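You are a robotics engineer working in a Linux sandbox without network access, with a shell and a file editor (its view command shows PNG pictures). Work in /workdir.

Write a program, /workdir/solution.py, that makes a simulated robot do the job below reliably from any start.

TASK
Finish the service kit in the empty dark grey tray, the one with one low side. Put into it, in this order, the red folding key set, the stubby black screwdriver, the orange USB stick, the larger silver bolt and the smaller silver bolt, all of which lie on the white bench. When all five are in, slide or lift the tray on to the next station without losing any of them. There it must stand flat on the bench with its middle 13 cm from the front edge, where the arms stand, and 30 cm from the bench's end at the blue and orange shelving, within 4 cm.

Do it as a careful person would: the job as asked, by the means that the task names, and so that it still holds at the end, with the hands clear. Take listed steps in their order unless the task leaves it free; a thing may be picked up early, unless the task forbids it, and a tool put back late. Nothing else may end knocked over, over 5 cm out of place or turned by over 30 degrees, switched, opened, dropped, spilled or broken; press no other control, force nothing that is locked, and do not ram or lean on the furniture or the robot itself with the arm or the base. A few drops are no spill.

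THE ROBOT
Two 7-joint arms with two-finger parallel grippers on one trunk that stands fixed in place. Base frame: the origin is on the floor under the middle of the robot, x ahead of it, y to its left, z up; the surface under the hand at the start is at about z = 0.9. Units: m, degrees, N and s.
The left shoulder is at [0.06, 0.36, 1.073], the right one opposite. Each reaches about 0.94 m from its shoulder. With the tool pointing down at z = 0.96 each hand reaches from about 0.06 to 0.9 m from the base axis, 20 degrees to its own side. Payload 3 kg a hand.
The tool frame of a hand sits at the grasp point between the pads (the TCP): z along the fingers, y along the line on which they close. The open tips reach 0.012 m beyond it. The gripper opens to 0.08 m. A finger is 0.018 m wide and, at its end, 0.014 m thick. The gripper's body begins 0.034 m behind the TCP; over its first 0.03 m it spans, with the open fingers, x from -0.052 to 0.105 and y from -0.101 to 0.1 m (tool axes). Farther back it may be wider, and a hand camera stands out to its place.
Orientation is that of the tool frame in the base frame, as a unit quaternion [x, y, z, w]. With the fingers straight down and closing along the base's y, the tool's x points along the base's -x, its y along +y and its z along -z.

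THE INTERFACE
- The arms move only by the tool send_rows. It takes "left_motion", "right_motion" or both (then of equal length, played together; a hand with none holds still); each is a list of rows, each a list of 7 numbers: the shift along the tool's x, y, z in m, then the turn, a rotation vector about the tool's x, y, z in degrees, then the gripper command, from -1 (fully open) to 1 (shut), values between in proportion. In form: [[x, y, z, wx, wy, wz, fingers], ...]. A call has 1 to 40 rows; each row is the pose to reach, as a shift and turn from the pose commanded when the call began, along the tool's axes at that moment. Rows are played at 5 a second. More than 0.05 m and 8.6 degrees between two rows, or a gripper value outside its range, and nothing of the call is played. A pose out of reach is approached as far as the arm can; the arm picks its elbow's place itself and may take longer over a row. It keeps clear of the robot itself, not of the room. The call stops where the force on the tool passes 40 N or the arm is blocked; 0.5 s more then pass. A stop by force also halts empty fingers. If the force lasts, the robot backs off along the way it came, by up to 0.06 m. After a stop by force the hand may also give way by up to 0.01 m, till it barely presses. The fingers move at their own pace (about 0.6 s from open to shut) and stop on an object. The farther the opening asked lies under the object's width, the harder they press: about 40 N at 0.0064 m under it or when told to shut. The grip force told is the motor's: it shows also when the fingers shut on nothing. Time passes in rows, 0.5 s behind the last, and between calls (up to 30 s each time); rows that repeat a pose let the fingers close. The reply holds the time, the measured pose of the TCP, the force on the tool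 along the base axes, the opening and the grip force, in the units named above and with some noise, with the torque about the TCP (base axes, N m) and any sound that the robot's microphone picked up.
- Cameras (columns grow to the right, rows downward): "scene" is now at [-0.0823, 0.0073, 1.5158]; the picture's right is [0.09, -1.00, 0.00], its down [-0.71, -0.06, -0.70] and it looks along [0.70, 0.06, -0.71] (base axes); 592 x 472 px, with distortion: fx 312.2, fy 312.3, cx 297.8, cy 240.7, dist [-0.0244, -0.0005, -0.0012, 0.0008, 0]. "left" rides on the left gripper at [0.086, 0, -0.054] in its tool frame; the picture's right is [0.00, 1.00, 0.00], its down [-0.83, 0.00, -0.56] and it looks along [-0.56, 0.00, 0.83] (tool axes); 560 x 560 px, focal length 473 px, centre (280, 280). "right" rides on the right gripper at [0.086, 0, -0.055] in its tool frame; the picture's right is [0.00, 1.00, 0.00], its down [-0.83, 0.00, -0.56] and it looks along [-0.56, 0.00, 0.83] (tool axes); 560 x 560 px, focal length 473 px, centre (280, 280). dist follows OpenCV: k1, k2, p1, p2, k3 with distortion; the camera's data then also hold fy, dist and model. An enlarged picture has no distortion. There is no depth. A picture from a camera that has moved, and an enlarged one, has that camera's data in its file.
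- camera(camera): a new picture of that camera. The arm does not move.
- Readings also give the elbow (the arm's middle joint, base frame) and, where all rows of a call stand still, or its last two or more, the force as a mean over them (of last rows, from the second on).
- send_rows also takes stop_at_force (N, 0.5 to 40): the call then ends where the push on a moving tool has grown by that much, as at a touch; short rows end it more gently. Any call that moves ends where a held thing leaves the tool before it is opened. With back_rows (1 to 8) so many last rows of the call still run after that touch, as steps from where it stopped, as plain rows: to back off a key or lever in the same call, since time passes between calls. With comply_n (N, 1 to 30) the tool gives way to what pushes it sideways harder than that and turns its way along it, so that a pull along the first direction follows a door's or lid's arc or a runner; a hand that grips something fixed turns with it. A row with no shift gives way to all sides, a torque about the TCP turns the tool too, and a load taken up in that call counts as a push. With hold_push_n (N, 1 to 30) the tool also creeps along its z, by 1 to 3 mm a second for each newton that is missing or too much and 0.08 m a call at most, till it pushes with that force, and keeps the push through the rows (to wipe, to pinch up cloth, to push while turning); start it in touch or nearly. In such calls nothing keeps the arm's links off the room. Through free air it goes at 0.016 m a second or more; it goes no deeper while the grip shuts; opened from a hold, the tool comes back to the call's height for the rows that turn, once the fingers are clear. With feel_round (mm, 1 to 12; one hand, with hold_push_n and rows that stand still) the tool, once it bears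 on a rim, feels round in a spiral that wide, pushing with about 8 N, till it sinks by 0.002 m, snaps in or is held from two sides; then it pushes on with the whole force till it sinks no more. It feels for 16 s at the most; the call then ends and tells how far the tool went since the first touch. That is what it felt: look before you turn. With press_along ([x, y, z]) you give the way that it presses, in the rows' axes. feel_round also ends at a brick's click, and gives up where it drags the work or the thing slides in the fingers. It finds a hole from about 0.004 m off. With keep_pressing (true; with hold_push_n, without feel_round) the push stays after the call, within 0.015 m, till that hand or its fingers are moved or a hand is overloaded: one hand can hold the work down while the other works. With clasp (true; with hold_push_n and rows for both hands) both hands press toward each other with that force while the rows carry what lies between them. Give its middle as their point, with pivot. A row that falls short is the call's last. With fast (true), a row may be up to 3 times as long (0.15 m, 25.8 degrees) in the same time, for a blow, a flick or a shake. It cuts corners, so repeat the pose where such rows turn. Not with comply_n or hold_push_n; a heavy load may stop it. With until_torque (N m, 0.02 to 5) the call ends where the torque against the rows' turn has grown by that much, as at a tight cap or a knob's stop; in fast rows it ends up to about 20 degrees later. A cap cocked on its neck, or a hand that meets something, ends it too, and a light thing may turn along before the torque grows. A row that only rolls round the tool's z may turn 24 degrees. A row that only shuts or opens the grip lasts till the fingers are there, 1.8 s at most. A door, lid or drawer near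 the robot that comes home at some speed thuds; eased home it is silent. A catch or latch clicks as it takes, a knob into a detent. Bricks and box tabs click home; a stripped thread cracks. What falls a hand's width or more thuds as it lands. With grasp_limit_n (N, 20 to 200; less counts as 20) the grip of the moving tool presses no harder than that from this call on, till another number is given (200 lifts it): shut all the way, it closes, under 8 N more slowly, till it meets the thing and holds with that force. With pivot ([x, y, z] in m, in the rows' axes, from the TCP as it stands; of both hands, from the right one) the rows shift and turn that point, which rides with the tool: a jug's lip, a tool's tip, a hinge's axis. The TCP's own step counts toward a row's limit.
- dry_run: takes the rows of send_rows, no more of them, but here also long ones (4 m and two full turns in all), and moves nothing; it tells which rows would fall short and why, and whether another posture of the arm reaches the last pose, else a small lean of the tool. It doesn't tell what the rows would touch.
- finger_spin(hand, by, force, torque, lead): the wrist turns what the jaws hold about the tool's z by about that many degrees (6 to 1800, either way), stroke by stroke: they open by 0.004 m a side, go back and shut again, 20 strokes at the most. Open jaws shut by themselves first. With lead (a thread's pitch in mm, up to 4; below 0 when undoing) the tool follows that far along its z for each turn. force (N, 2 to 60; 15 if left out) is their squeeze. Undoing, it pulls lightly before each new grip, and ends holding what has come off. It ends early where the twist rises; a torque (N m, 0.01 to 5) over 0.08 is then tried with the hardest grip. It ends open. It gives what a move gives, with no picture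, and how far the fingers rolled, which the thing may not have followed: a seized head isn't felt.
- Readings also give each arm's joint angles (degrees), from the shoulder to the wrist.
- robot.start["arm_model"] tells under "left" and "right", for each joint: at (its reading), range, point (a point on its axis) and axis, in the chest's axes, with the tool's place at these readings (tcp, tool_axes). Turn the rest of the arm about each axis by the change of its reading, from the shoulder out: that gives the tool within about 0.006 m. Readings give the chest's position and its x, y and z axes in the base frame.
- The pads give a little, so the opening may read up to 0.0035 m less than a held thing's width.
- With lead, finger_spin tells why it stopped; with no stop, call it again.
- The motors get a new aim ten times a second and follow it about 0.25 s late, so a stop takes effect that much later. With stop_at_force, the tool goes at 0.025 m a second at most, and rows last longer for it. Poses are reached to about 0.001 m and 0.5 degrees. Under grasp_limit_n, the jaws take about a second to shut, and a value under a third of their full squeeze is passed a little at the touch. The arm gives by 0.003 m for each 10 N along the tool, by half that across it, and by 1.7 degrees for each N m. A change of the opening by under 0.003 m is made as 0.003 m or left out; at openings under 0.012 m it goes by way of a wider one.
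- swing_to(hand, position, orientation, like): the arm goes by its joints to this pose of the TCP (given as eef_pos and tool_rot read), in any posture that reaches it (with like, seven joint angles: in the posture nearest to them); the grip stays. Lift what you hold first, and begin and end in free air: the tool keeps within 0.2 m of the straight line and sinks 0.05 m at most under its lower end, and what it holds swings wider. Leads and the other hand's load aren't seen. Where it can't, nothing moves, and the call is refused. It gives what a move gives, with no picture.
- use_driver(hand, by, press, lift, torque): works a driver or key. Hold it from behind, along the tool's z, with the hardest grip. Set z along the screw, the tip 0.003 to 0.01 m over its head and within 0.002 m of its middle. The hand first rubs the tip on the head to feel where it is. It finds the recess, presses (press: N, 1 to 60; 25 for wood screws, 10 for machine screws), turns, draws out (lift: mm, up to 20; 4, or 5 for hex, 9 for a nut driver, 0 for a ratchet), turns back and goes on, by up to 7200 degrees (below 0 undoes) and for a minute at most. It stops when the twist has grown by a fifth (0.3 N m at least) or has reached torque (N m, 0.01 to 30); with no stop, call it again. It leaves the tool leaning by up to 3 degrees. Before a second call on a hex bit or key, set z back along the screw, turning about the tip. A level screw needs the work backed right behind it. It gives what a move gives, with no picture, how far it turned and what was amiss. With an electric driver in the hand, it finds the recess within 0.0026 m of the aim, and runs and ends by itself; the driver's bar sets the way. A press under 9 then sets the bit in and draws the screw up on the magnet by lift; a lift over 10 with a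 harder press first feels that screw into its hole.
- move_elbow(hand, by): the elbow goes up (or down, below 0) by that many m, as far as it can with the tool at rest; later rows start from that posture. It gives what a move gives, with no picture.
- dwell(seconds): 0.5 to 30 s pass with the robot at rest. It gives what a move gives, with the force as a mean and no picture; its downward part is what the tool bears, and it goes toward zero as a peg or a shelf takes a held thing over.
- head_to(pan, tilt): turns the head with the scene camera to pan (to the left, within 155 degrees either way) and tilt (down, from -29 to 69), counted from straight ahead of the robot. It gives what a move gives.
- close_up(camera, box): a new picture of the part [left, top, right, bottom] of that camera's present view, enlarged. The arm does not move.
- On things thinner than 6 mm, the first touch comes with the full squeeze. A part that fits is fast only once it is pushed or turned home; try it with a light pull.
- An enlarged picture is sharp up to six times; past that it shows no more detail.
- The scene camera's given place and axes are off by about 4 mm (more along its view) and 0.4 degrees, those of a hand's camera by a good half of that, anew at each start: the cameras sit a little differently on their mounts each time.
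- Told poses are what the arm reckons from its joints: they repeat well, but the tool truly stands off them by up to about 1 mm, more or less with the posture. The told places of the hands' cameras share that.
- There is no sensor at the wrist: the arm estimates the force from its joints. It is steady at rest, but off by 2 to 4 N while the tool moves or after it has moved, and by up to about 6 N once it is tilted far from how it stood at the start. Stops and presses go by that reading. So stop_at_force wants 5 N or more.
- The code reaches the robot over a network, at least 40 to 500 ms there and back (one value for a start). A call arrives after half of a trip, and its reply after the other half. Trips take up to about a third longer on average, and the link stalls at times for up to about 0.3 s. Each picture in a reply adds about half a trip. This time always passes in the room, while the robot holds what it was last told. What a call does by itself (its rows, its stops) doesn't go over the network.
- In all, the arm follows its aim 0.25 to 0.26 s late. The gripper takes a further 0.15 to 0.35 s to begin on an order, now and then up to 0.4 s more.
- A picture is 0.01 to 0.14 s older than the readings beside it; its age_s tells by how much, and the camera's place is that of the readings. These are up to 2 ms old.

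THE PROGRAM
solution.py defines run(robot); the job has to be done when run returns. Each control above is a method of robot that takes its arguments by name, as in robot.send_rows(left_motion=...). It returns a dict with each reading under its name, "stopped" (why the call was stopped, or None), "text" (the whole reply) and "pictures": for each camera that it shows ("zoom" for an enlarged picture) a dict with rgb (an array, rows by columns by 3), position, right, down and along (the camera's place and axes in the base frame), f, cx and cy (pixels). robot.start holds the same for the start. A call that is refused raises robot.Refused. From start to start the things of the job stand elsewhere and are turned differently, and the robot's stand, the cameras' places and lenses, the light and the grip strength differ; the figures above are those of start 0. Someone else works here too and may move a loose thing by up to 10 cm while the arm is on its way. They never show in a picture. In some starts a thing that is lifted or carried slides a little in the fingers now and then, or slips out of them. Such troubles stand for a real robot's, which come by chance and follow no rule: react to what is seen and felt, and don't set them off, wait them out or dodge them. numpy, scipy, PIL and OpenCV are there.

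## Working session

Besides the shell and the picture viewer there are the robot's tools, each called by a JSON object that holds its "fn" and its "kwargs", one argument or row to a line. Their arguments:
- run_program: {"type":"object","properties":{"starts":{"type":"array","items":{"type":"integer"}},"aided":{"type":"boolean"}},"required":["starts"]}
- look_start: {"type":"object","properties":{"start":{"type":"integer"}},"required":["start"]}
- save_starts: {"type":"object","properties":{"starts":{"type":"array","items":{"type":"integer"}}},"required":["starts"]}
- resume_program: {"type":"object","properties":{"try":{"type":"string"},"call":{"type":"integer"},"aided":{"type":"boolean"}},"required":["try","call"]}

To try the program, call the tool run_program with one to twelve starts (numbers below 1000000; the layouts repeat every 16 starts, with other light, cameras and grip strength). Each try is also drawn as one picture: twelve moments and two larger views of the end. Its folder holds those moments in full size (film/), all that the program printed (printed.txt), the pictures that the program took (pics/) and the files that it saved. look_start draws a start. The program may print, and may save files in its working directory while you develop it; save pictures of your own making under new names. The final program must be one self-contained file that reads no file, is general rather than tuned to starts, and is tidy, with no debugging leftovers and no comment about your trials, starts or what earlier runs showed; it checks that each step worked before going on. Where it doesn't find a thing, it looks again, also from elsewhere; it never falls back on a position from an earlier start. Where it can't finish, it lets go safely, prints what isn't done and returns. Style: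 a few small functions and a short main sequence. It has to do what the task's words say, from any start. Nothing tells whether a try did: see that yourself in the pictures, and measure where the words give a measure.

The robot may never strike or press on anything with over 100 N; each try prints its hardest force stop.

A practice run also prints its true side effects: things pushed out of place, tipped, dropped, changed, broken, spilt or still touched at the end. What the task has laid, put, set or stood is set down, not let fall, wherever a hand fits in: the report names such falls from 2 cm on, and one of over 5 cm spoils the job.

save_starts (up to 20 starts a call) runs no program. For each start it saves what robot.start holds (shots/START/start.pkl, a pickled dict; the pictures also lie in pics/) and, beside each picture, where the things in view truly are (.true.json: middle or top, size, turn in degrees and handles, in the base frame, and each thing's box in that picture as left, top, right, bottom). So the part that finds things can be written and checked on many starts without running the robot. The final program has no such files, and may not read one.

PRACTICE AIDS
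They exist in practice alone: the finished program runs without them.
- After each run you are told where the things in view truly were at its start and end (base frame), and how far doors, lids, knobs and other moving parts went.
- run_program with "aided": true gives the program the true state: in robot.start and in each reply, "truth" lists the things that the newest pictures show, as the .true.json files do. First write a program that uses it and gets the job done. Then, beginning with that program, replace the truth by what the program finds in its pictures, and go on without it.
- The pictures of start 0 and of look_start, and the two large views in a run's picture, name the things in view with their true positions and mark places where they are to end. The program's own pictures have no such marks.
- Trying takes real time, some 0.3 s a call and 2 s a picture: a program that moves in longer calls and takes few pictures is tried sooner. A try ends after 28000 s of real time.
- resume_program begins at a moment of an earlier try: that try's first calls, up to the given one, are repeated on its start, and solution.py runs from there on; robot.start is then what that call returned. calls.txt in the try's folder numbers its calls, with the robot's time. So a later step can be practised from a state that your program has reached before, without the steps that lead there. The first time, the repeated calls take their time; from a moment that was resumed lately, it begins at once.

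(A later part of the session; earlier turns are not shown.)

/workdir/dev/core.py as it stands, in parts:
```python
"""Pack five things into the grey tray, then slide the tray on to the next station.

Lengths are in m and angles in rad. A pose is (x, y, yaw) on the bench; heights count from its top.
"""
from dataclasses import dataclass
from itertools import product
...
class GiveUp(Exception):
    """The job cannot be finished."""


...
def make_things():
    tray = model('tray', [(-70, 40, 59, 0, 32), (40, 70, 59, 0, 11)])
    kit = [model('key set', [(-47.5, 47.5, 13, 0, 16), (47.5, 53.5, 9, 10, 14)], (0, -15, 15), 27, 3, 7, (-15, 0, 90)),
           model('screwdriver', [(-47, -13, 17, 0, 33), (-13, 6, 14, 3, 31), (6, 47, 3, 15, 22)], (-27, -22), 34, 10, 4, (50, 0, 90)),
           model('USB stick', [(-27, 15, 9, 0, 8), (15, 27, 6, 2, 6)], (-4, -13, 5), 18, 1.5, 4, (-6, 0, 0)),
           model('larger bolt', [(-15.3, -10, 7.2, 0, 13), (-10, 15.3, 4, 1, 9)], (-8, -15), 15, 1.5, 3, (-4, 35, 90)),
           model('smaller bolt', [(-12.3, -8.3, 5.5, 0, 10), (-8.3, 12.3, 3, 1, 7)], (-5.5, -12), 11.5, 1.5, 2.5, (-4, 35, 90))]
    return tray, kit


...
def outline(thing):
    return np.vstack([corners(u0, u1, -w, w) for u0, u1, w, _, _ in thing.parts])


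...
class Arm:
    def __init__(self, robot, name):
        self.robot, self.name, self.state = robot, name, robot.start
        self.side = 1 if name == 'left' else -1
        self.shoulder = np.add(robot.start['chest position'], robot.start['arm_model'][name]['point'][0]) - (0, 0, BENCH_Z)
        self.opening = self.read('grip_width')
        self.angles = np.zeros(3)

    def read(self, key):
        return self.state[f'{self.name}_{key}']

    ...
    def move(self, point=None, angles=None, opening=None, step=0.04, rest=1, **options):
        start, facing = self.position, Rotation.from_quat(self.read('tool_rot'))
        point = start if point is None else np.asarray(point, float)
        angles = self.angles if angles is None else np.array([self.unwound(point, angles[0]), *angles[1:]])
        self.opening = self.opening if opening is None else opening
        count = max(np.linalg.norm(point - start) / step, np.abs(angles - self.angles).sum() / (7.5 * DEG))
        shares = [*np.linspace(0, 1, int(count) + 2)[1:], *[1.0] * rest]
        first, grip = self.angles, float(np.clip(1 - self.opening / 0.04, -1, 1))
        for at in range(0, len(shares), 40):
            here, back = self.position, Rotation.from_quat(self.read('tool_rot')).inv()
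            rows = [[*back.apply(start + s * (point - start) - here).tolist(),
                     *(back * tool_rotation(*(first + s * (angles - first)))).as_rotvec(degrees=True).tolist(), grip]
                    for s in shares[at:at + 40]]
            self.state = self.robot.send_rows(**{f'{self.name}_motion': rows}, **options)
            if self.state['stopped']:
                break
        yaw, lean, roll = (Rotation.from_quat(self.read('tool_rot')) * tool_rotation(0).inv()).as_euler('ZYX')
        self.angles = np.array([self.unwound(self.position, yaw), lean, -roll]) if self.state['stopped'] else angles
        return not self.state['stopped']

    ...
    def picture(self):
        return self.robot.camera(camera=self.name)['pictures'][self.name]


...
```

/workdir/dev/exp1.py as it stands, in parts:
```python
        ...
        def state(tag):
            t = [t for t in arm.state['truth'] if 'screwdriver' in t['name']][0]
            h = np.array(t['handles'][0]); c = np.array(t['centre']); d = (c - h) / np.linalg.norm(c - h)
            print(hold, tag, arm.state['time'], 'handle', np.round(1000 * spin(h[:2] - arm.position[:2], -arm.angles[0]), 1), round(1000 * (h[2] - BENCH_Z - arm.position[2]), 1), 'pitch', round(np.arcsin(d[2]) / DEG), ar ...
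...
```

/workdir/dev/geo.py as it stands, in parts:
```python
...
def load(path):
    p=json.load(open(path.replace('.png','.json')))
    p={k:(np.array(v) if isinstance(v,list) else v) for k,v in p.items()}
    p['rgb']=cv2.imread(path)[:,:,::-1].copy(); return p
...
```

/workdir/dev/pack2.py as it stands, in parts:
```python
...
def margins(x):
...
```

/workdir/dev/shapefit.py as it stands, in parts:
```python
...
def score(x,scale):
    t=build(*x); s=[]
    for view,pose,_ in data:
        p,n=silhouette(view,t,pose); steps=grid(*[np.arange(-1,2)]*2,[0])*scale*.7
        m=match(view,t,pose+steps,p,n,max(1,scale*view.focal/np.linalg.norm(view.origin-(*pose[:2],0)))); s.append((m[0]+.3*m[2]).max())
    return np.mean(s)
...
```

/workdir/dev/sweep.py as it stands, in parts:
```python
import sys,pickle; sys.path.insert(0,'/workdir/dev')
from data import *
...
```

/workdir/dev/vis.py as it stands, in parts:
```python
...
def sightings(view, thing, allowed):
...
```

```bash
cd /workdir && cp dev/core.py dev/core_old.py && cat > dev/main.py <<'E'
"""Pack five things into the grey tray, then slide the tray on to the next station.

The hand cameras find each thing by fitting its outline. Grasps and places are chosen on a height map.
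Lengths are in m and angles in rad. A pose is (x, y, yaw) on the bench; heights count from the bench top.
"""
from dataclasses import dataclass
from functools import cache
from itertools import product

import cv2
import numpy as np
from scipy.spatial.transform import Rotation

MM, DEG = 0.001, np.pi / 180
BENCH_Z = 0.9
STATION = (0.13, -0.30)                 # from the bench's front corner at the shelving
FLOOR = 2.5 * MM                        # the tray's floor
INNER = np.array([65.5, 55]) * MM       # half the tray's inside
TIP = 12 * MM                           # fingertips beyond the TCP
CAMERA = (0.086, 0, -0.054)             # in the tool frame
CARRY, HOVER = 46 * MM, 85 * MM         # a carried thing's underside, the TCP before a grasp
MARGINS = (1, 3, 5, 7)                  # clearances weighed by the planners, in mm
MAP_ORIGIN, MAP_SHAPE = np.array([0.2, -0.9]), (900, 1700)      # the height map has 1 mm cells


class GiveUp(Exception):
    """The job cannot be finished."""


# ---- things

@dataclass(eq=False)
class Thing:
    """A shape model and where the thing was last seen. The lists are in mm and degrees, in the thing's own axes."""
    name: str
    paint: str          # what tells it from its surroundings
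    parts: list         # u0, u1, v0, v1, z0, z1, mirrored in v; the first is the main body
    holds: list         # u, v, turn and width of each grasp, the best first
    tips: tuple         # height of the fingertips in a grasp, and how much higher still holds
    spot: tuple = ()    # u, |v| and turn of its place in the tray
    bevel: float = 0    # above 0 for parts that are round about u
    pose: np.ndarray = None
    base: float = 0.0

    def __post_init__(self):
        self.parts = np.array([(u0, u1, *sides, z0, z1) for u0, u1, v0, v1, z0, z1 in self.parts
                               for sides in ([(v0, v1), (-v1, -v0)] if v0 else [(-v1, v1)])]) * MM
        self.size = abs(self.parts[:, :2]).max()
        self.outline = np.vstack([corners(*part[:4]) for part in self.parts])


def make_things():
    tray = Thing('tray', 'grey', [(-67.5, 67.5, 0, 56.5, 0, 2.5), (-67.5, -65.5, 0, 56.5, 0, 32), (65.5, 67.5, 0, 56.5, 0, 11.5),
                                  (-67.5, 39, 55, 56.5, 0, 32), (39, 67.5, 55, 56.5, 0, 11.5)],
                 [(-66.5, 0, 90, 10), (-5, 55.7, 0, 10), (-5, -55.7, 0, 10)], (21, 5))
    kit = [Thing('key set', 'red', [(-47.5, 47.5, 0, 13, 0, 2), (-47.5, 47.5, 11, 13.5, 0, 16), (-40, 53.5, 0, 9, 9, 14)],
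                 [(0, 0, 0, 27), (-15, 0, 0, 27), (15, 0, 0, 27)], (3, 7), (-20, 0, 90)),
           Thing('screwdriver', 'black', [(-25, 25, 0, 13.5, 2.5, 29.5), (-25, 9.5, 0, 17, 0, 33), (25, 64, 0, 2.7, 13, 18.5)],
                 [(-7, 0, 0, 34), (-2, 0, 0, 34)], (10, 4), (44, 20, 90), bevel=5),
           Thing('USB stick', 'orange', [(-20.2, 20.2, 0, 8.6, 0.5, 7.5), (20.2, 33, 0, 6, 2, 6)],
                 [(0, 0, 0, 18), (9, 0, 0, 18), (-9, 0, 0, 18), (6.5, 0, 90, 54)], (1.5, 4), (-9, 0, 0)),
           Thing('larger bolt', 'metal', [(-15.2, 15.2, 0, 4, 1, 9), (-15.2, -9.8, 0, 7, 0, 12.5)],
                 [(-8, 0, 0, 15), (-15, 0, 0, 15), (0, 0, 90, 31)], (1.5, 3), (-4, 35, 90), bevel=0.3),
           Thing('smaller bolt', 'metal', [(-12, 12, 0, 3, 0.7, 6.7), (-12, -8, 0, 5.4, 0, 9.6)],
                 [(-5.5, 0, 0, 11.5), (-12, 0, 0, 11.5), (0, 0, 90, 25)], (1.5, 2.5), (-4, 35, 90), bevel=0.3)]
    return tray, kit


# ---- geometry

def spin(xy, yaw):
    xy, c, s = np.asarray(xy, float), np.cos(yaw), np.sin(yaw)
    return np.stack([c * xy[..., 0] - s * xy[..., 1], s * xy[..., 0] + c * xy[..., 1]], -1)


def to_world(pose, xy):
    return spin(xy, pose[2]) + pose[:2]


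def to_local(pose, xy):
    return spin(np.asarray(xy) - pose[:2], -pose[2])


def compose(frame, pose):
    return np.array([*to_world(frame, pose[:2]), frame[2] + pose[2]])


def at_height(xy, z):
    return np.concatenate([xy, np.zeros(np.shape(xy)[:-1] + (1,)) + z], -1)


def place(poses, points):
    """A thing's points (n, 3) in the base frame, for one pose or for each of many."""
    poses = np.asarray(poses)[..., None, :]
    return at_height(spin(points[:, :2], poses[..., 2]) + poses[..., :2], points[:, 2:])


def wrap(angle):
    return (angle + np.pi) % (2 * np.pi) - np.pi


def length(vectors):
    return np.linalg.norm(vectors, axis=-1)


def mesh(*axes):
    return np.stack(np.meshgrid(*axes, indexing='ij'), -1)


def grid(*axes):
    return mesh(*axes).reshape(-1, len(axes))


def corners(u0, u1, v0, v1):
    return np.array([(u0, v0), (u1, v0), (u1, v1), (u0, v1)])


def gap(thing, xy):
    """How far points lie outside a thing's footprint."""
    u, v = np.moveaxis(to_local(thing.pose, xy), -1, 0)
    return np.min([np.max([u0 - u, u - u1, v0 - v, v - v1], 0) for u0, u1, v0, v1 in thing.parts[:, :4]], 0)


def solids(thing):
    """The corner points of each of a thing's parts."""
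    section = spin((1, 0), np.arange(12) * 30 * DEG) if thing.bevel else corners(-1, 1, -1, 1)
    for u0, u1, v0, v1, z0, z1 in thing.parts:
        middle, half = np.array([v0 + v1, z0 + z1 + 2 * thing.base]) / 2, np.array([v1 - v0, z1 - z0]) / 2
        cut = min(thing.bevel * MM, half[0] / 2)
        yield np.array([(u, *(middle + point * (half - less))) for point in section
                        for u, less in ((u0, cut), (u0 + cut, 0), (u1 - cut, 0), (u1, cut))])


def tool_rotation(yaw, lean=0.0, roll=0.0):
    return Rotation.from_euler('ZYX', [yaw, np.pi + lean, roll])


# ---- seeing

def ramp(values, low, high):
    return np.float32(np.clip((values - low) / (high - low), 0, 1))


def blurred(image, sigma):
    return cv2.GaussianBlur(image, (0, 0), sigma)


def morph(image, operation, size):
    return cv2.morphologyEx(np.float32(image), operation, np.ones((int(size) | 1,) * 2))


def sample(image, pixels):
    return cv2.remap(image, np.float32(pixels), None, cv2.INTER_LINEAR)


class View:
    """A hand camera's picture in white-balanced log colours, with its projection."""

    def __init__(self, picture, opening):
        rgb = blurred(np.float32(picture['rgb']), 0.7) + 8
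        self.colour = np.float32(np.log(rgb / np.percentile(rgb, 90, axis=(0, 1))))
        self.dark = -self.colour.mean(-1)
        self.origin = np.array(picture['position']) - (0, 0, BENCH_Z)
        self.axes = np.array([picture[axis] for axis in ('right', 'down', 'along')])
        self.focal, self.centre = picture['f'], np.array([picture['cx'], picture['cy']]) - 0.5
        self.scale = self.focal / self.origin[2]
        down, right = np.moveaxis(mesh(*map(np.arange, self.dark.shape)) - self.centre[::-1], -1, 0) / self.focal
        self.clear = np.float32((down < 0.24) | (abs(right) < 4.6 * opening - 0.04))      # not behind a finger
        self.edges, self.paint = cache(self.edges), cache(self.paint)

    def project(self, points):
        seen = (points - self.origin) @ self.axes.T
        return seen[..., :2] / np.maximum(seen[..., 2:], 0.01) * self.focal + self.centre

    def edges(self, blur):
        """Edge directions as doubled angles, of length 1 where there is contrast."""
        smooth = blurred(self.colour, 0.7 * blur)
        slope = (cv2.Sobel(smooth, -1, 1, 0) + 1j * cv2.Sobel(smooth, -1, 0, 1)) * blur / 8
        field = (slope ** 2).mean(-1) / ((abs(slope) ** 2).mean(-1) + 0.04 ** 2)
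        return np.float32(np.dstack([field.real, field.imag]))

    def paint(self, kind):
        """How much each pixel looks like a kind of surface, from 0 to 1."""
        red, green, blue = np.moveaxis(self.colour, -1, 0)
        if kind == 'white':
            return ramp(self.dark, 0.5, 0.15)
        if kind == 'grey':
            return ramp(self.dark, 0.25, 0.5)
        if kind == 'black':
            return ramp(self.dark, 0.6, 1.1) * ramp(np.ptp(self.colour, axis=-1), 0.25, 0.12)
        if kind == 'red':
            return morph(ramp(red - green - 2 * abs(green - blue), 0.1, 0.3), cv2.MORPH_CLOSE, 10 * MM * self.scale)
        if kind == 'orange':
            return ramp(np.minimum(red - green, green - blue), 0.2, 0.35)
        blur = max(1, 0.45 * MM * self.scale)       # metal shows as fine detail, which soft shadows lack
        detail = blurred(abs(blurred(self.dark, 0.6 * blur) - blurred(self.dark, 1.8 * blur)), blur)
        grain = np.percentile(detail, 40) * np.exp(0.6 * np.maximum(blurred(self.dark, 3 * blur), 0))
        return morph(ramp(detail - 1.5 * grain, 0.006, 0.02), cv2.MORPH_CLOSE, 4 * blur)

    def match(self, kind, poses, points, normals, blur):
        """Score outlines from 0 to 2: edges along them, and the paint inside but not outside."""
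        pixels, paint, blur = self.project(place(poses, points)), self.paint(kind), max(1, blur * self.scale)
        doubled = np.column_stack([normals[:, 0] ** 2 - normals[:, 1] ** 2, 2 * normals.prod(1)])
        edge = (sample(self.edges(round(blur)), pixels) * doubled).sum(-1)
        step = sample(paint, pixels - normals * (blur + 1)) - sample(paint, pixels + normals * (3 * blur + 1))
        return (edge + step).mean(-1)


def silhouette(view, thing, pose):
    """Points on a thing's outline as the camera sees it, and their outward normals in the picture."""
    points, normals, hulls = [], [], []
    for solid in solids(thing):
        solid = solid[cv2.convexHull(np.float32(view.project(place(pose, solid))), returnPoints=False)[:, 0]]
        hull = view.project(place(pose, solid))
        sides = np.roll(hull, -1, 0) - hull
        outward, ends = sides[:, ::-1] * (1, -1) / length(sides)[:, None], np.append(0, length(sides).cumsum())
        at = np.interp(np.arange(0.5, ends[-1], min(thing.size / 14, 3 * MM) * view.scale), ends, range(len(ends)))
        side, share = np.int32(at), at[:, None] % 1
        points.append(solid[side] * (1 - share) + np.roll(solid, -1, 0)[side] * share)
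        normals.append(outward[side])
        hulls.append((hull, outward))
    points, normals = np.vstack(points), np.vstack(normals)
    beyond = view.project(place(pose, points)) + 0.5 * normals
    free = np.all([(((beyond[:, None] - hull) * outward).sum(-1) > 0).any(1) for hull, outward in hulls], 0)
    return points[free], normals[free]


def fit(view, thing, pose, least=0.75):
    """Refine a pose from coarse to fine; the score is 0 unless that share of the outline is in view."""
    steps = grid(*[np.arange(-3, 4) / 2] * 3) * (1, 1, 1 / thing.size)
    for scale in np.geomspace(thing.size / 9, max(thing.size / 70, 0.5 * MM), 5):
        points, normals = silhouette(view, thing, pose)
        seen = sample(view.clear, view.project(place([pose], points)))[0] > 0.99
        if seen.mean() < least:
            return 0, pose
        poses = pose + steps * scale
        scores = view.match(thing.paint, poses, points[seen], normals[seen], scale)
        pose = poses[scores.argmax()]
    return scores.max(), pose


def candidates(view, thing, allowed):
    """Poses where a patch of the thing's paint and size stands out from its surroundings."""
    cell = (1 if thing.paint == 'metal' else 2) * MM
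    span = np.arange(-view.origin[2], view.origin[2], cell)
    places = mesh(span, span) + view.origin[:2] - view.axes[2, :2] * view.origin[2] / view.axes[2, 2]
    paint = sample(view.paint(thing.paint) * view.clear, view.project(at_height(places, thing.parts[:, 5].max() / 2)))
    reach = int(thing.size * 1.7 / cell) + 6
    offsets = mesh(*[np.arange(-reach, reach + 1) * cell] * 2)
    yaws, scores = np.arange(0, 180, 12) * DEG, []
    for yaw in yaws:
        outside = (abs(spin(offsets, -yaw)) - thing.parts[0, [1, 3]]).max(-1)
        body, ring = np.float32(outside < 0), np.float32((outside > 2 * cell) & (outside < 5 * cell + 0.15 * thing.size))
        scores.append(cv2.filter2D(paint, -1, body / body.sum() - ring / ring.sum(), borderType=cv2.BORDER_CONSTANT))
    best = np.max(scores, 0) * allowed(places)
    for _ in range(4):
        peak = np.unravel_index(best.argmax(), best.shape)
        if best[peak] < 0.25:
            return
        yield np.array([*places[peak], yaws[np.argmax([score[peak] for score in scores])]])
        best[length(places - places[peak]) < 0.7 * thing.size] = 0


def search(view, thing, allowed):
    turns = (0, 90, 180, 270) if thing.name == 'tray' else (0, 180)
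    return [fit(view, thing, pose + (0, 0, turn * DEG)) for pose in candidates(view, thing, allowed) for turn in turns]


def find_corner(view):
    """The pose of the bench's front corner at the shelving, or None."""
    along = np.arange(10, 160, 8) * MM
    points = np.vstack([grid([0], -along, [0]), grid(along, [0], [0])])
    normals = np.repeat([(-1, 0, 0), (0, 1, 0)], len(along), 0) @ view.axes[:2].T
    pose = at_height(view.origin[:2], 0)
    for step, count in ((6 * MM, 35), (2 * MM, 5), (0.7 * MM, 5)):
        span = np.arange(-count, count + 1) * step
        poses = pose + grid(span, span, np.arange(-2, 3) * step / 0.15)
        scores = view.match('white', poses, points, normals / length(normals)[:, None], step)
        pose = poses[scores.argmax()]
    return pose if scores.max() > 1.1 else None


def clutter(view, things, cells):
    """Cautious heights, at the map's cells, of whatever else the view shows: large black bodies count as tall."""
    other = np.float32((view.paint('metal') > 0.9) | (view.dark > 0.8) | (np.ptp(view.colour, axis=-1) > 0.25))
    known = np.zeros_like(other)
    for thing in things:
        for solid in solids(thing):
            cv2.fillConvexPoly(known, cv2.convexHull(np.int32(view.project(place(thing.pose, solid)))), 1)
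    other = morph(other * view.clear * (1 - morph(known, cv2.MORPH_DILATE, 20 * MM * view.scale)), cv2.MORPH_OPEN, 3)
    tall = morph(morph(other * (view.dark > 0.9), cv2.MORPH_OPEN, 20 * MM * view.scale), cv2.MORPH_DILATE, 0.1 * view.scale)
    return sample(other * (30 + 55 * tall) * MM, view.project(at_height(cells, 0)))


# ---- arms

class Arm:
    """One arm. Its angles are the yaw, lean and roll of the tool, all 0 with the fingers straight down."""

    def __init__(self, robot, name):
        self.robot, self.name, self.state = robot, name, robot.start
        self.side = 1 if name == 'left' else -1
        self.shoulder = np.add(robot.start['chest position'], robot.start['arm_model'][name]['point'][0]) - (0, 0, BENCH_Z)
        self.opening, self.angles, self.finger_edges = self.width, self.measured_angles(), 0

    @property
    def position(self):
        return np.array(self.state[f'{self.name}_eef_pos']) - (0, 0, BENCH_Z)

    @property
    def rotation(self):
        return Rotation.from_quat(self.state[f'{self.name}_tool_rot'])

    @property
    def width(self):
        return self.state[f'{self.name}_grip_width']

    def measured_angles(self):
        yaw, lean, roll = (self.rotation * tool_rotation(0).inv()).as_euler('ZYX')
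        return self.unwound(self.position, (yaw, lean, -roll))

    def bearing(self, point):
        return np.arctan2(point[1] - self.shoulder[1], point[0] - self.shoulder[0])

    def unwound(self, point, angles):
        """The same angles, with the yaw inside the wrist's range."""
        middle = self.bearing(point) - self.side * 45 * DEG
        return np.array([middle + wrap(angles[0] - middle), *angles[1:]])

    def twist(self, point, yaw):
        return abs(wrap(yaw - self.bearing(point) + self.side * 5 * DEG))

    def reaches(self, point, angles):
        axis = tool_rotation(*angles).apply((0, 0, 1))
        flange = np.asarray(point) - 0.207 * axis - self.shoulder
        along = flange @ axis
        stretch = np.hypot(length(flange - along * axis) - 0.088, along)
        return 0.3 < stretch < 0.708 and -190 * DEG < self.side * (self.unwound(point, angles)[0] - self.bearing(point)) < 100 * DEG

    def move(self, point=None, angles=None, opening=None, step=0.04, rest=1, **options):
        """Go straight to a pose; False if a touch or a slip stopped the move."""
        start, first = self.position, self.measured_angles()
        point = start if point is None else np.asarray(point, float)
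        self.angles = self.unwound(point, self.angles if angles is None else angles)
        self.opening = self.opening if opening is None else opening
        count = max(length(point - start) / step, abs(self.angles - first).sum() / (7.5 * DEG))
        shares, grip = np.linspace(0, 1, int(count) + 2)[1:], float(np.clip(1 - self.opening / 0.04, -1, 1))
        back = self.rotation.inv()
        rows = [[*back.apply(share * (point - start)).tolist(),
                 *(back * tool_rotation(*(first + share * (self.angles - first)))).as_rotvec(degrees=True).tolist(), grip]
                for share in [*shares, *[1] * rest]]
        self.state = self.robot.send_rows(**{f'{self.name}_motion': rows[:40]}, **options)
        if self.state['stopped']:
            return False
        return len(shares) <= 40 or self.move(point, step=step, rest=rest, **options)

    def rise(self, height, **options):
        return self.position[2] > height - 5 * MM or self.move(at_height(self.position[:2], height), **options)

    def lower(self, point):
        """Go down gently; False if something was touched on the way."""
        return self.move(point, step=3 * MM, stop_at_force=7)

    def travel(self, point, angles, opening):
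        """Take the empty hand to a pose, turning it nearer the body where the reach demands that."""
        self.rise(HOVER)
        start, first, angles = self.position, self.angles, self.unwound(point, angles)
        if not all(self.reaches(start + s * (point - start), first + s * (angles - first)) for s in np.linspace(0.1, 0.9, 9)):
            near = at_height(self.shoulder[:2] + spin((0.55, 0), self.bearing((start + point) / 2)), 0.2)
            self.move(near, rest=0)
            self.move(near, angles, rest=0)
        if not self.move(point, angles, opening):
            raise GiveUp(f'the {self.name} arm was stopped in free air')

    def release(self):
        self.move(opening=max(self.width + 6 * MM, 14 * MM), rest=2)
        self.rise(self.position[2] + 0.04, step=0.012, rest=0)

    def look(self):
        """Take a picture; where the open fingertips show in it corrects the camera's place."""
        view = View(self.robot.camera(camera=self.name)['pictures'][self.name], self.width)
        if self.width > 0.079:
            self.finger_edges = self.finger_edges + view.edges(2)[..., 0]
        if np.ndim(self.finger_edges):
            fronts = grid([6.6], [-48, -46, -44, -42, 42, 44, 46, 48], [12])
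            pads = grid([-7, -6, -5, -4], [-39, 39], [12])
            points = self.position + self.rotation.apply(np.vstack([fronts, pads]) * MM)
            shifts = grid(*[np.arange(-28, 29) * 0.25 * MM] * 2) @ view.axes[:2]
            scores = sample(self.finger_edges, view.project(points - shifts[:, None])) @ np.repeat([-1, 1], 8)
            view.origin += shifts[scores > scores.max() - 0.05 * abs(scores.max())].mean(0)
        return view


# ---- planning

def hand_points(opening):
    """Points on the lower side of the fingers, the gripper's body and the camera, in the tool frame."""
    profile = np.array([(0, 12), (4.7, 12), (9.3, 12), (14, 12), (16, -3), (21, -15), (26, -24)]) * MM
    fingers = [(x, side * (opening / 2 + y), z) for side in (-1, 1) for x in np.linspace(-9, 9, 5) * MM for y, z in profile]
    body = grid(np.linspace(-32, 32, 3), np.linspace(-102, 102, 13), [-34]) * MM
    return np.vstack([fingers, body, grid((-52, 70, 88, 105), (-20, 0, 20), [-36]) * MM])


def underside(thing):
    return np.vstack([grid(np.linspace(u0, u1, int((u1 - u0) / (4 * MM)) + 2), np.linspace(v0, v1, 3), [z0])
                      for u0, u1, v0, v1, z0, _ in thing.parts])


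class Relief:
    """The heights of everything but one thing, widened by each of the margins."""

    def __init__(self, job, without):
        heights = job.clutter.copy()
        for thing in job.things:
            for part in thing.parts if thing is not without and thing.pose is not None else ():
                cells = np.int32(np.round((to_world(thing.pose, corners(*part[:4])) - MAP_ORIGIN) / MM))
                np.maximum(heights, cv2.fillConvexPoly(np.zeros_like(heights), cells[:, ::-1], thing.base + part[5]), out=heights)
        self.layers = np.stack([cv2.dilate(heights, cv2.getStructuringElement(cv2.MORPH_ELLIPSE, (2 * margin + 1,) * 2))
                                for margin in MARGINS])

    def lift(self, points):
        """How far a set of points has to be raised to stay clear, for each margin."""
        cell = np.clip(np.int32(np.round((points[..., :2] - MAP_ORIGIN) / MM)), 0, np.array(MAP_SHAPE) - 1)
        return np.maximum((self.layers[:, cell[..., 0], cell[..., 1]] - points[..., 2]).max(-1), 0)


@dataclass
class Grasp:
    cost: float
    key: tuple
    arm: Arm
    point: np.ndarray
    angles: np.ndarray
    opening: float
    held: np.ndarray        # the thing's pose under the hand


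def plan_grasp(job, thing, aim, tried):
    """The roomiest and most upright grasp, preferably by an arm that also reaches the aim."""
    relief, best = Relief(job, thing), None
    tips, slack = np.array(thing.tips) * MM
    skews, rolls = ((0,), (0,)) if thing is job.tray else ((0, -15, 15), (0, -8, 8, -15, 15))
    for key in product(job.arms, range(len(thing.holds)), (0, 180), skews, (0, -10, 10, -20, 20, -30, 30), rolls):
        arm, rank, flip, skew, lean, roll = key
        u, v, turn, width = thing.holds[rank]
        angles = np.array([thing.pose[2] / DEG + turn + flip + skew, lean, roll]) * DEG
        cost = (1.2 * rank + 0.25 * abs(skew) + 0.15 * abs(lean) + 0.2 * abs(roll) + 4 * tried.count(key)
                + 6 * (length(aim - arm.shoulder[:2]) > 0.745) + 1.2 * arm.twist(thing.pose, angles[0])
                + 0.3 * abs(wrap(angles - arm.angles)).sum() + 2 * length(thing.pose[:2] - arm.position[:2])) * MM
        if best and cost > best.cost:
            continue
        rotation, opening = tool_rotation(*angles), (width + 12 + 0.3 * abs(skew)) * MM
        point = at_height(to_world(thing.pose, (u * MM, v * MM)) - rotation.apply((0, 0, TIP / 2))[:2], thing.base + tips + TIP)
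        if not (arm.reaches(point, angles) and arm.reaches(at_height(point[:2], HOVER), angles)):
            continue
        lift = relief.lift(point + rotation.apply(hand_points(opening)) - (0, 0, 1.2 * MM))
        cost += lift.mean() + 5 * max(lift[0] - slack, 0)
        if not best or cost < best.cost:
            held = compose((0, 0, -(turn + flip) * DEG), (-u * MM, -v * MM, 0))
            held[:2] += spin(rotation.apply((0, 0, TIP / 2))[:2], -angles[0])
            best = Grasp(cost, key, arm, point + (0, 0, min(lift[0], slack)), angles, opening, held)
    if not best:
        raise GiveUp(f'the {thing.name} is out of reach')
    return best


def plan_slot(job, thing, grasp):
    """The hand's pose that sets the held thing down best in the tray, or None if this grasp can't."""
    tray, arm, relief, best = job.tray, grasp.arm, Relief(job, thing), (np.inf, None, 0)
    hand = tool_rotation(0, *grasp.angles[1:]).apply(hand_points(arm.width + 6 * MM)) + (0, 0, grasp.point[2] - thing.base)
    points = np.vstack([place(grasp.held, underside(thing)), hand]) + (0, 0, FLOOR)
    spots = grid(np.arange(-60, 61, 1.5), np.arange(-51, 52, 1.5)) * MM
    for turn in np.arange(0, 360, 15) * DEG:
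        yaw = turn - grasp.held[2]
        room = (INNER - abs(spots[:, None] + spin(to_world(grasp.held, thing.outline), yaw))).min((1, 2))
        fits = room > 2 * MM
        if arm.twist(tray.pose, tray.pose[2] + yaw) > 92 * DEG or not fits.any():
            continue
        poses = at_height(to_world(tray.pose, spots[fits]), tray.pose[2] + yaw)
        lift = relief.lift(place(poses, points))
        u, v = (spots[fits] + spin(grasp.held[:2], yaw)).T
        astray = np.hypot(u - thing.spot[0] * MM, abs(v) - thing.spot[1] * MM) + 2 * thing.size * abs(np.sin(turn - thing.spot[2] * DEG))
        costs = lift.mean(0) + 0.25 * astray + np.maximum(4.5 * MM - room[fits], 0)
        i = costs.argmin()
        if costs[i] < best[0] and arm.reaches(at_height(poses[i, :2], HOVER), (poses[i, 2], *grasp.angles[1:])):
            best = (costs[i], poses[i], lift[1, i])
    return None if best[2] > 4 * MM and grasp.angles[1:].any() else best[1]


def plan_rest(job, thing, grasp):
    """The hand's pose that sets the held thing down on a free part of the bench between the arms."""
    arm, relief = grasp.arm, Relief(job, thing)
    spots = grid(job.bench[0] + np.arange(0.1, 0.3, 0.02), np.arange(-0.4, 0.41, 0.02))
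    around = at_height(spin(grid(np.arange(0, 0.085, 0.005), [0])[:, None], np.arange(0, 360, 6) * DEG).reshape(-1, 2), 0)
    costs = 20 * relief.lift(at_height(spots, 0)[:, None] + around)[-1] + length(spots - (job.bench[0], 0))
    for spot in spots[costs.argsort()]:
        yaw = grasp.angles[0] + arm.bearing(spot) - arm.bearing(grasp.point)
        if arm.reaches(at_height(spot, HOVER), (yaw, *grasp.angles[1:])):
            return at_height(spot, yaw)
    return at_height(grasp.point[:2], grasp.angles[0])


# ---- the job

class Job:
    def __init__(self, robot):
        self.arms = self.left, self.right = Arm(robot, 'left'), Arm(robot, 'right')
        self.tray, self.kit = make_things()
        self.things = [self.tray, *self.kit]
        self.bench = self.clutter = None

    def packed(self, thing):
        if thing is self.tray or thing.pose is None or self.tray.pose is None:
            return False
        return (abs(to_local(self.tray.pose, to_world(thing.pose, thing.outline))) < INNER + 5 * MM).all()

    def update(self, thing, pose):
        """Note a thing's new pose; the tray takes its contents along."""
        for other in filter(self.packed, self.kit if thing is self.tray else ()):
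            other.pose = compose(pose, at_height(to_local(thing.pose, other.pose[:2]), other.pose[2] - thing.pose[2]))
        thing.pose = pose
        thing.base = FLOOR if self.packed(thing) else 0

    def park(self, arm):
        if arm.side * arm.position[1] < 0.45 or arm.position[2] < 0.2:
            arm.travel(np.array([0.38, arm.side * 0.52, 0.3]), (0, 0, 0), 0.08)

    def use(self, arm):
        self.park(self.right if arm is self.left else self.left)

    def view(self, target, distance, arm=None):
        """Look at a place on the bench from as nearly above it as an arm gets; a given arm keeps its yaw."""
        nearest = self.left if target[1] > 0 else self.right
        for (arm, yaw), lean in product([(arm, arm.angles[0])] if arm else [], (28, 14, 0)):
            pass
E
```

```text
(no output)
```

```bash
cd /workdir && python3 - <<'E'
s=open('dev/main.py').read()
s=s[:s.index("    def view(self, target, distance, arm=None):")]+'''    def view(self, target, distance, arm=None, yaw=0):
        """Look at a place on the bench from as nearly above it as an arm gets."""
        nearest = self.left if target[1] > 0 else self.right
        sight = CAMERA + distance * np.array([-np.sin(28 * DEG), 0, np.cos(28 * DEG)])
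        for (arm, yaw), lean in product([(arm or nearest, yaw), (nearest, nearest.bearing(target))], (28, 14, 0, -15)):
            angles = (yaw, lean * DEG, 0)
            point = at_height(target[:2], 0) - tool_rotation(*angles).apply(sight)
            if arm.reaches(point, angles):
                break
        self.use(arm)
        arm.travel(point, angles, 0.08)
        return arm.look()

    def room_for(self, thing, places):
        """Which places are on the bench and not taken by another thing of the kit."""
        u, v = np.moveaxis(to_local(self.bench, places), -1, 0)
        others = [other for other in self.kit if other is not thing and other.pose is not None and thing is not self.tray]
        return np.all([u > 0, u < 0.55, v < 0, *[gap(other, places) > 2 * MM for other in others]], 0)

    def study(self, views, wanted):
        """Follow every thing that is still where it was; search the views for the wanted ones."""
        for thing in self.things:
            found = [(0, None)]
            for view in views:
                if thing.pose is not None:
                    score, pose = fit(view, thing, thing.pose)
                    found.append((score + 0.15, pose))
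                if thing in wanted:
                    found += search(view, thing, lambda places: self.room_for(thing, places))
            score, pose = max(found, key=lambda sighting: sighting[0])
            thing.seen = score > SURE
            if thing.seen:
                self.update(thing, pose)

    def survey(self, shift=0.0):
        """Look along the bench for its corner, for the things and for what stands in the way."""
        views = []
        for x, y in (0.5, 0.55), (0.45, 0.68), (0.45, 0.42):
            if self.bench is None:
                views.append(self.view((x, y), 0.43))
                self.bench = find_corner(views[-1])
        if self.bench is None:
            raise GiveUp("the bench's corner was not found")
        views += [self.view(to_world(self.bench, (0.16 + shift, shift - along)), 0.43) for along in np.arange(0.3, 1.2, 0.2)]
        self.study(views, self.things)
        cells = mesh(*map(np.arange, MAP_SHAPE)) * MM + MAP_ORIGIN
        known = [thing for thing in self.things if thing.pose is not None]
        self.clutter = np.max([clutter(view, known, cells) for view in views], 0)
        self.clutter *= (to_local(self.bench, cells) * (1, -1) > 0.03).all(-1)

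    def find(self, thing, arm=None, yaw=0, also=()):
        """Look closely at a thing; if it isn't there, from higher up and then along the whole bench."""
        for attempt in range(4):
            if thing.pose is not None:
                self.study([self.view(thing.pose, 0.19 + 1.2 * thing.size, arm, yaw)], [thing, *also])
                if thing.seen:
                    return True
            if attempt == 0 and thing.pose is not None:
                self.study([self.view(thing.pose, 0.4)], [thing])
            if attempt < 3 and not thing.seen:
                self.survey(0.05 * attempt)
        return False

    def insist(self, thing, *how, **more):
        if not self.find(thing, *how, **more):
            raise GiveUp(f'the {thing.name} was not found')

    def holds_other_bolt(self, thing, width):
        """The grip's width tells the bolts apart; if they were mixed up, put that right."""
        bolts = [bolt for bolt in self.kit if bolt.paint == 'metal']
        felt = min(bolts, key=lambda bolt: abs(2 * np.append(bolt.parts[:, 3], bolt.size) - width - 0.7 * MM).min())
        if thing is not bolts[0] or felt is thing:
            return False
        thing.pose, felt.pose = felt.pose, thing.pose
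        return True

    def pick(self, thing, aim, tried):
        """Look at a thing once more and grip it; the grasp, or None if that failed."""
        grasp = plan_grasp(self, thing, aim, tried)
        self.insist(thing, grasp.arm, grasp.angles[0])
        if self.packed(thing):
            return None
        grasp = plan_grasp(self, thing, aim, tried)
        arm = grasp.arm
        self.use(arm)
        arm.travel(at_height(grasp.point[:2], HOVER), grasp.angles, grasp.opening)
        if not (arm.move(grasp.point + (0, 0, 36 * MM), step=0.02) and arm.lower(grasp.point)):
            arm.move(arm.position + (0, 0, 1.5 * MM))
        arm.move(opening=0, rest=3)
        if arm.width > (1 if thing is self.tray else 4) * MM and not self.holds_other_bolt(thing, arm.width):
            return grasp
        tried.append(grasp.key)
        arm.move(opening=grasp.opening, rest=2)
        arm.rise(HOVER, step=0.012)
        return None

    def set_down(self, grasp, pose, floor, depth):
        """Carry the held thing, which hangs that deep under the TCP, low to a pose and lower it; False if it slipped out."""
        arm = grasp.arm
        if not (arm.rise(depth + CARRY, step=0.012) and arm.move(at_height(pose[:2], depth + CARRY), (pose[2], *grasp.angles[1:]), step=0.025)):
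            return False
        arm.lower(at_height(pose[:2], min(depth, grasp.depth) + floor + 0.5 * MM))
        return arm.width > 4 * MM

    def put(self, thing, grasp):
        """Set the held thing down in the tray or, if that won't do, on the bench; True if it was let go in the tray."""
        arm = grasp.arm
        depth, slot = arm.position[2] - thing.base, plan_slot(self, thing, grasp)
        held = slot is None or self.set_down(grasp, slot, FLOOR, depth)
        inside = held and slot is not None and arm.position[2] - depth < FLOOR + 18 * MM
        if held and not inside:
            self.set_down(grasp, plan_rest(self, thing, grasp), 0, depth)
        self.update(thing, compose(at_height(arm.position[:2], arm.angles[0]), grasp.held))
        arm.release()
        return inside

    def pack(self, thing):
        tried = []
        for _ in range(10):
            if thing.pose is None:
                self.insist(thing)
            grasp = self.pick(thing, self.tray.pose[:2], tried)
            if grasp:
                inside = self.put(thing, grasp)
                self.insist(self.tray, grasp.arm, grasp.arm.angles[0], also=[thing])
                if not (thing.seen or self.find(thing) or inside):
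                    raise GiveUp(f'the {thing.name} was lost')
            if self.packed(thing):
                return
        raise GiveUp(f'the {thing.name} could not be put into the tray')

    def make_room(self, thing):
        """Nudge a long thing that lies across the tray toward its high end, with shut fingers."""
        tray, depth = self.tray, FLOOR + TIP + 2.5 * MM
        u, v = to_local(tray.pose, thing.pose[:2])
        start, end = to_world(tray.pose, [(u + 36 * MM, v), (44 * MM - INNER[0], v)])
        arm = min(self.arms, key=lambda arm: length(arm.position[:2] - start))
        yaw = min(tray.pose[2] + np.array([90, -90]) * DEG, key=lambda yaw: arm.twist(start, yaw))
        if abs(np.cos(thing.pose[2] - tray.pose[2])) > 0.4 or not -42 * MM < u < 10 * MM or not arm.reaches(at_height(start, depth), (yaw, 0, 0)):
            return
        arm.travel(at_height(start, 0.055), (yaw, 0, 0), 0)
        if arm.lower(at_height(start, depth)):
            arm.move(at_height(end, depth), step=5 * MM)
            arm.move(at_height(end + 0.1 * (start - end), 0.05))
        self.insist(tray, arm, yaw, also=[thing])

    def slide(self):
        """Pinch a high wall of the tray and slide it to the station, as far as an arm reaches at a time."""
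        tray, goal, tried = self.tray, to_world(self.bench, STATION), []
        for _ in range(8):
            if length(goal - tray.pose[:2]) < 0.012:
                return
            grasp = self.pick(tray, goal, tried)
            if grasp:
                arm, start, way = grasp.arm, grasp.arm.position, at_height(goal - tray.pose[:2], 0)
                share = max((s for s in np.linspace(0, 1, 21) if arm.reaches(start + s * way, grasp.angles)), default=0)
                arm.move(start + share * way, step=0.012)
                self.update(tray, tray.pose + at_height((arm.position - start)[:2], 0))
                arm.release()
                self.insist(tray, arm, arm.angles[0], also=self.kit)
        raise GiveUp('the tray could not be moved to the station')

    def check(self):
        """Put back whatever is no longer in the tray."""
        for thing in self.kit:
            if not (thing.seen or self.find(thing)):
                print(f'The {thing.name} was let go in the tray but cannot be seen there.')
            if not self.packed(thing):
                self.pack(thing)

    def let_go(self):
        for arm in self.arms:
            if arm.opening == 0 and arm.width > 1 * MM:
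                arm.lower(at_height(arm.position[:2], TIP + 2 * MM))
                arm.release()
            arm.rise(0.15)


def run(robot):
    job = Job(robot)
    try:
        job.survey()
        job.insist(job.tray)
        for thing in job.kit:
            job.pack(thing)
            if thing is job.kit[0]:
                job.make_room(thing)
        job.slide()
        job.check()
        print('Done: the five things are in the tray, and the tray is at the station.')
    except (GiveUp, robot.Refused) as trouble:
        missing = ', '.join(thing.name for thing in job.kit if not job.packed(thing)) or 'nothing'
        print(f'Not done: {trouble}. Not in the tray: {missing}. The tray may not be at the station.')
        job.let_go()
'''
s=s.replace("    base: float = 0.0\n","    base: float = 0.0\n    seen: bool = False  # in the latest look\n")
s=s.replace("MARGINS = (1, 3","SURE = 0.85                             # the least score of a sighting\nMARGINS = (1, 3")
s=s.replace("    opening: float\n    held:","    opening: float\n    depth: float            # from the TCP down to the thing's underside\n    held:")
s=s.replace("best = Grasp(cost, key, arm, point + (0, 0, min(lift[0], slack)), angles, opening, held)","point[2] += min(lift[0], slack)\n            best = Grasp(cost, key, arm, point, angles, opening, point[2] - thing.base, held)")
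s=s.replace("+ (0, 0, grasp.point[2] - thing.base)","+ (0, 0, grasp.depth)")
s=s.replace("profile = np.array([(0, 12),","profile = np.array([(-opening / MM / 6, 12), (0, 12),")
s=s.replace("1.2 * arm.twist(thing.pose, angles[0])","1.2 * arm.twist(aim if thing is job.tray else thing.pose, angles[0])")
open('dev/main.py','w').write(s)
E
cat > dev/data.py <<'E'
import glob, pickle, numpy as np, cv2
NAMES = {'catch tray': 'tray', 'folding key set': 'key set', 'stubby screwdriver': 'screwdriver', 'usb stick': 'USB stick',
         'large bolt': 'larger bolt', 'small bolt': 'smaller bolt'}
SHIFT = {'screwdriver': -0.0194, 'USB stick': -0.0065}
def truths(truth):
    out = {}
    for t in truth or []:
        if t['name'] in NAMES:
            n = NAMES[t['name']]; yaw = np.radians(t['yaw'] + 90 * (n == 'USB stick')); s = SHIFT.get(n, 0)
            out[n] = (np.array([t['centre'][0] + s * np.cos(yaw), t['centre'][1] + s * np.sin(yaw), yaw]), t['foot_top_z'][0] - 0.9, t['tilt'])
        if t['name'] == 'bench front strip':
            out['bench'] = (np.array([t['top'][0] - 0.135, t['top'][1] + 0.85, 0]), 0, 0)
    return out
def entries(pattern='runs/*/log.pkl'):
    for f in sorted(glob.glob('/workdir/' + pattern)):
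        d = f[:-8]
        pics = [p for p in sorted(glob.glob(d + '/pics/*.png')) if '/000_' not in p]
        for e, p in zip(pickle.load(open(f, 'rb')), pics):
            e['file'] = p; e['run'] = d.split('/')[-1]; e['true'] = truths(e.get('truth'))
            yield e
def picture(e):
    return dict(e['pic'], rgb=cv2.imread(e['file'])[:, :, ::-1].copy())
class FakeRobot:
    """Replays logged looks through main.Arm.look."""
    def __init__(self):
        self.start = pickle.load(open('/workdir/shots/0/start.pkl', 'rb'))
    def camera(self, camera):
        return {'pictures': {camera: picture(self.e)}}
    def view(self, job, e):
        self.e = e; arm = job.left if e['arm'] == 'left' else job.right
        arm.state = {f"{e['arm']}_eef_pos": e['pos'] + (0, 0, .9), f"{e['arm']}_tool_rot": e['rot'], f"{e['arm']}_grip_width": e['width']}
        return arm.look()
E
cat > dev/vtest.py <<'E'
"""Search every logged view for every thing (others at their true poses); keep all sightings."""
import sys, time, pickle; sys.path.insert(0,'/workdir/dev')
from data import *
from main import *
from multiprocessing import Pool
cv2.setNumThreads(1)
def one(es):
    robot=FakeRobot(); job=Job(robot); out=[]
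    job.bench=next(e['true']['bench'][0] for e in es if 'bench' in e['true'])
    for e in es:
        if e['tag'].startswith(('carry','lifted')): continue
        view=robot.view(job,e)
        for t in job.things:
            if t.name in e['true']: t.pose=e['true'][t.name][0]; t.base=0
        for t in job.kit: t.base=FLOOR*job.packed(t)
        if e['pos'][1]>.45 and e['tag']=='survey':
            c=find_corner(view); print(e['run'],'corner',None if c is None else np.round((c-job.bench)*1000,1))
        for t in job.things:
            true=e['true'].get(t.name)
            vis=sample(view.clear,view.project(place([true[0]],np.vstack(list(solids(t)))))).mean() if true else 0
            t0=time.time(); f=search(view,t,lambda p:job.room_for(t,p)); dt=time.time()-t0
            tr=fit(view,t,true[0]+(.002,-.002,.05)) if true else None
            out.append(dict(file=e['file'],tag=e['tag'],name=t.name,true=true,vis=vis,intray=job.packed(t),found=f,track=tr,dt=dt,all=e['true']))
    return out
if __name__=='__main__':
    by={}
    for e in entries(*sys.argv[1:]): by.setdefault(e['run'],[]).append(e)
    with Pool(2) as p: res=sum(p.map(one,list(by.values()),chunksize=1),[])
    pickle.dump(res,open('/tmp/vres.pkl','wb'))
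E
cat > dev/vrep.py <<'E'
import sys,pickle,numpy as np; sys.path.insert(0,'/workdir/dev')
from main import *
np.set_printoptions(suppress=True,precision=2,linewidth=200)
res=pickle.load(open('/tmp/vres.pkl','rb')); q=lambda a,p=(0,5,25,50,100): np.percentile(a,p) if len(a) else '-'
N=int(sys.argv[1]) if len(sys.argv)>1 else 3
short=lambda r:r['file'][14:].replace('/pics','').replace('.png','')
for name in ['tray','key set','screwdriver','USB stick','larger bolt','smaller bolt']:
    rs=[r for r in res if r['name']==name]; print('=====',name,'dt',np.mean([r['dt'] for r in rs]).round(2))
    for intray in (0,1):
        good=[];miss=[];tr=[]
        for r in rs:
            if r['vis']<0.99 or r['intray']!=intray: continue
            tr.append(r['track'][0])
            s,p=max(r['found']+[(0,np.zeros(3))],key=lambda f:f[0]); x=(s,length(p[:2]-r['true'][0][:2])*1000,abs(wrap(p[2]-r['true'][0][2]))/DEG)
            if x[1]<7 and x[2]<15: good.append(x)
            else: miss.append((r,x))
        if good:
            g=np.array(good); print(' intray',intray,'n',len(g),'miss',len(miss),'score',q(g[:,0]),'track',q(tr),'err',q(g[:,1],(50,90,100)),'yaw',q(g[:,2],(50,100)))
        for r,x in sorted(miss,key=lambda m:-m[1][0])[:N]: print('   miss',short(r),'z,tilt',np.round(r['true'][1:],3),np.array(x),'track %.2f'%r['track'][0])
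    fp=[]
    for r in rs:
        f=[f for f in r['found'] if not r['true'] or length(f[1][:2]-r['true'][0][:2])>0.02]
        if f:
            s,p=max(f,key=lambda f:f[0]); near=min([(length(v[0][:2]-p[:2]),k) for k,v in r['all'].items()]+[(1,'')])
            fp.append((round(float(s),2),short(r),np.round(p[:2],2),near[1] if near[0]<0.08 else ''))
    for x in sorted(fp,key=lambda x:-x[0])[:N+1]: print('   false',*x)
E
time python3 dev/vtest.py && python3 dev/vrep.py
```

```text
006_start101 corner [-3.9  0.   8.7]
006_start34 corner [-4.7 -0.5  4. ]
006_start52 corner [ 0.6 -0.5  4. ]
005_start8 corner [-0.5  2.9  4.7]
006_start17 corner [ 1.4 -1.7 -4. ]
006_start73 corner [-0.  -2.2  4. ]
006_start94 corner [-0.8 -2.   4. ]
===== tray dt 0.43
 intray 0 n 36 miss 9 score [0.98 1.13 1.24 1.27 1.73] track [0.82 0.91 1.12 1.25 1.73] err [1.78 3.19 4.4 ] yaw [0.38 1.58]
   miss 005_start8/003_right z,tilt [0. 0.] [1.35 7.17 0.04] track 1.34
   miss 006_start101/093_left z,tilt [0. 0.] [  1.17 235.57 178.46] track 0.94
   miss 006_start94/057_right z,tilt [0. 0.] [  1.04  12.48 180.  ] track 0.94
   false 1.17 006_start101/093_left [ 0.82 -0.07] 
   false 1.17 006_start101/112_right [ 0.82 -0.07] 
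   false 1.16 005_start8/093_right [ 0.82 -0.02] 
   false 1.16 006_start101/053_right [ 0.82 -0.07] 
===== key set dt 0.22
 intray 0 n 19 miss 1 score [1.52 1.53 1.58 1.62 1.75] track [1.52 1.52 1.58 1.62 1.75] err [1.51 2.63 3.87] yaw [0.32 1.01]
   miss 006_start52/024_left z,tilt [0. 0.] [  1.48   1.45 179.47] track 1.63
 intray 1 n 50 miss 2 score [1.04 1.14 1.33 1.49 1.76] track [1.03 1.13 1.33 1.48 1.76] err [1.85 2.88 3.77] yaw [0.41 1.82]
   miss 006_start101/029_right z,tilt [0. 0.] [  1.38   2.36 179.39] track 1.51
   miss 006_start52/137_left z,tilt [0. 0.] [ 0.58 48.83 31.33] track 1.38
   false 1.23 006_start34/003_right [ 0.65 -0.26] key set
   false 1.18 006_start101/014_right [ 0.47 -0.36] key set
   false 1.16 006_start94/014_left [0.7  0.07] key set
   false 1.15 006_start17/014_right [ 0.7 -0.1] key set
===== screwdriver dt 0.26
 intray 0 n 35 miss 0 score [1.25 1.3  1.44 1.48 1.6 ] track [1.2  1.28 1.44 1.48 1.6 ] err [1.84 3.44 5.9 ] yaw [1.27 7.25]
 intray 1 n 2 miss 31 score [0.87 0.87 0.87 0.87 0.87] track [0.39 0.46 0.55 0.66 0.93] err [5.55 6.54 6.79] yaw [11.55 12.42]
   miss 006_start73/103_right z,tilt [0. 0.] [  1.06 104.22  12.59] track 0.56
   miss 006_start17/085_left z,tilt [0. 0.] [ 0.94  3.82 15.41] track 0.93
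   miss 006_start17/124_left z,tilt [0. 0.] [ 0.87 89.42 93.05] track 0.71
   false 1.11 007_start8/045_right [ 0.74 -0.51] 
   false 1.06 006_start73/103_right [0.52 0.27] key set
   false 1.03 006_start101/038_right [ 0.79 -0.33] 
   false 0.88 006_start101/116_left [ 0.55 -0.13] larger bolt
===== USB stick dt 0.12
 intray 0 n 23 miss 0 score [1.09 1.1  1.29 1.38 1.57] track [1.09 1.11 1.29 1.38 1.58] err [1.34 2.25 3.61] yaw [0.33 1.55]
 intray 1 n 13 miss 17 score [1.17 1.23 1.28 1.39 1.49] track [0.1  0.21 1.16 1.28 1.49] err [2.67 5.73 6.9 ] yaw [0.34 6.37]
   miss 006_start17/105_right z,tilt [ 0.02 90.  ] [1.46 8.14 0.1 ] track 1.47
   miss 006_start17/085_left z,tilt [ 0.02 90.  ] [1.46 9.63 0.39] track 1.46
   miss 006_start52/126_left z,tilt [ 0.02 90.  ] [1.31 8.54 0.56] track 1.29
   false 0.93 006_start17/085_left [0.55 0.04] tray
   false 0.92 006_start52/108_left [0.67 0.55] tray
   false 0.9 006_start52/155_left [0.67 0.54] tray
   false 0.8 006_start17/126_left [0.55 0.03] tray
===== larger bolt dt 0.44
 intray 0 n 12 miss 8 score [1.   1.05 1.17 1.37 1.53] track [0.99 1.   1.13 1.3  1.54] err [1.2  2.05 3.22] yaw [1.05 3.28]
   miss 006_start73/003_right z,tilt [0. 0.] [  1.17 233.14   9.33] track 1.07
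   miss 006_start52/003_right z,tilt [0. 0.] [  1.04 113.97 159.  ] track 1.13
   miss 006_start52/041_left z,tilt [0. 0.] [  1.03 188.64  15.85] track 1.00
 intray 1 n 3 miss 21 score [1.13 1.14 1.2  1.26 1.39] track [0.86 0.9  0.96 1.07 1.39] err [1.92 2.65 2.83] yaw [2.27 2.76]
   miss 006_start52/165_left z,tilt [0. 0.] [  1.3  244.69 101.61] track 1.08
   miss 005_start8/126_left z,tilt [0. 0.] [  1.29 233.3   86.96] track 0.90
   miss 006_start101/127_left z,tilt [0. 0.] [  1.19 229.37 130.95] track 1.08
   false 1.3 006_start52/165_left [0.78 0.23] 
   false 1.29 005_start8/126_left [0.74 0.23] 
   false 1.22 006_start73/108_left [0.73 0.23] smaller bolt
   false 1.19 006_start101/059_left [0.86 0.1 ] 
===== smaller bolt dt 0.4
 intray 0 n 11 miss 24 score [1.19 1.2  1.2  1.26 1.5 ] track [0.79 0.85 1.08 1.21 1.52] err [1.97 4.04 4.59] yaw [0.94 4.73]
   miss 006_start52/128_left z,tilt [0. 0.] [ 1.18 30.51 87.98] track 1.18
   miss 006_start52/108_left z,tilt [0. 0.] [  1.14 133.91  42.49] track 0.83
   miss 006_start52/139_left z,tilt [0. 0.] [ 1.13 53.87 97.64] track 0.85
   miss 006_start17/137_left z,tilt [0. 0.] [  1.2  111.53 177.82] track 1.25
   miss 006_start101/127_left z,tilt [0. 0.] [  1.15 110.33 175.84] track 1.13
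   miss 006_start52/153_left z,tilt [-0. 60.] [  1.1   58.98 139.66] track 1.23
   false 1.56 006_start101/059_left [0.75 0.15] 
   false 1.38 005_start8/054_left [0.75 0.2 ] 
   false 1.35 007_start8/063_right [ 0.82 -0.39] 
   false 1.34 006_start94/062_left [0.8  0.19] 
real	2m29.900s
user	4m41.668s
sys	0m4.501s
```

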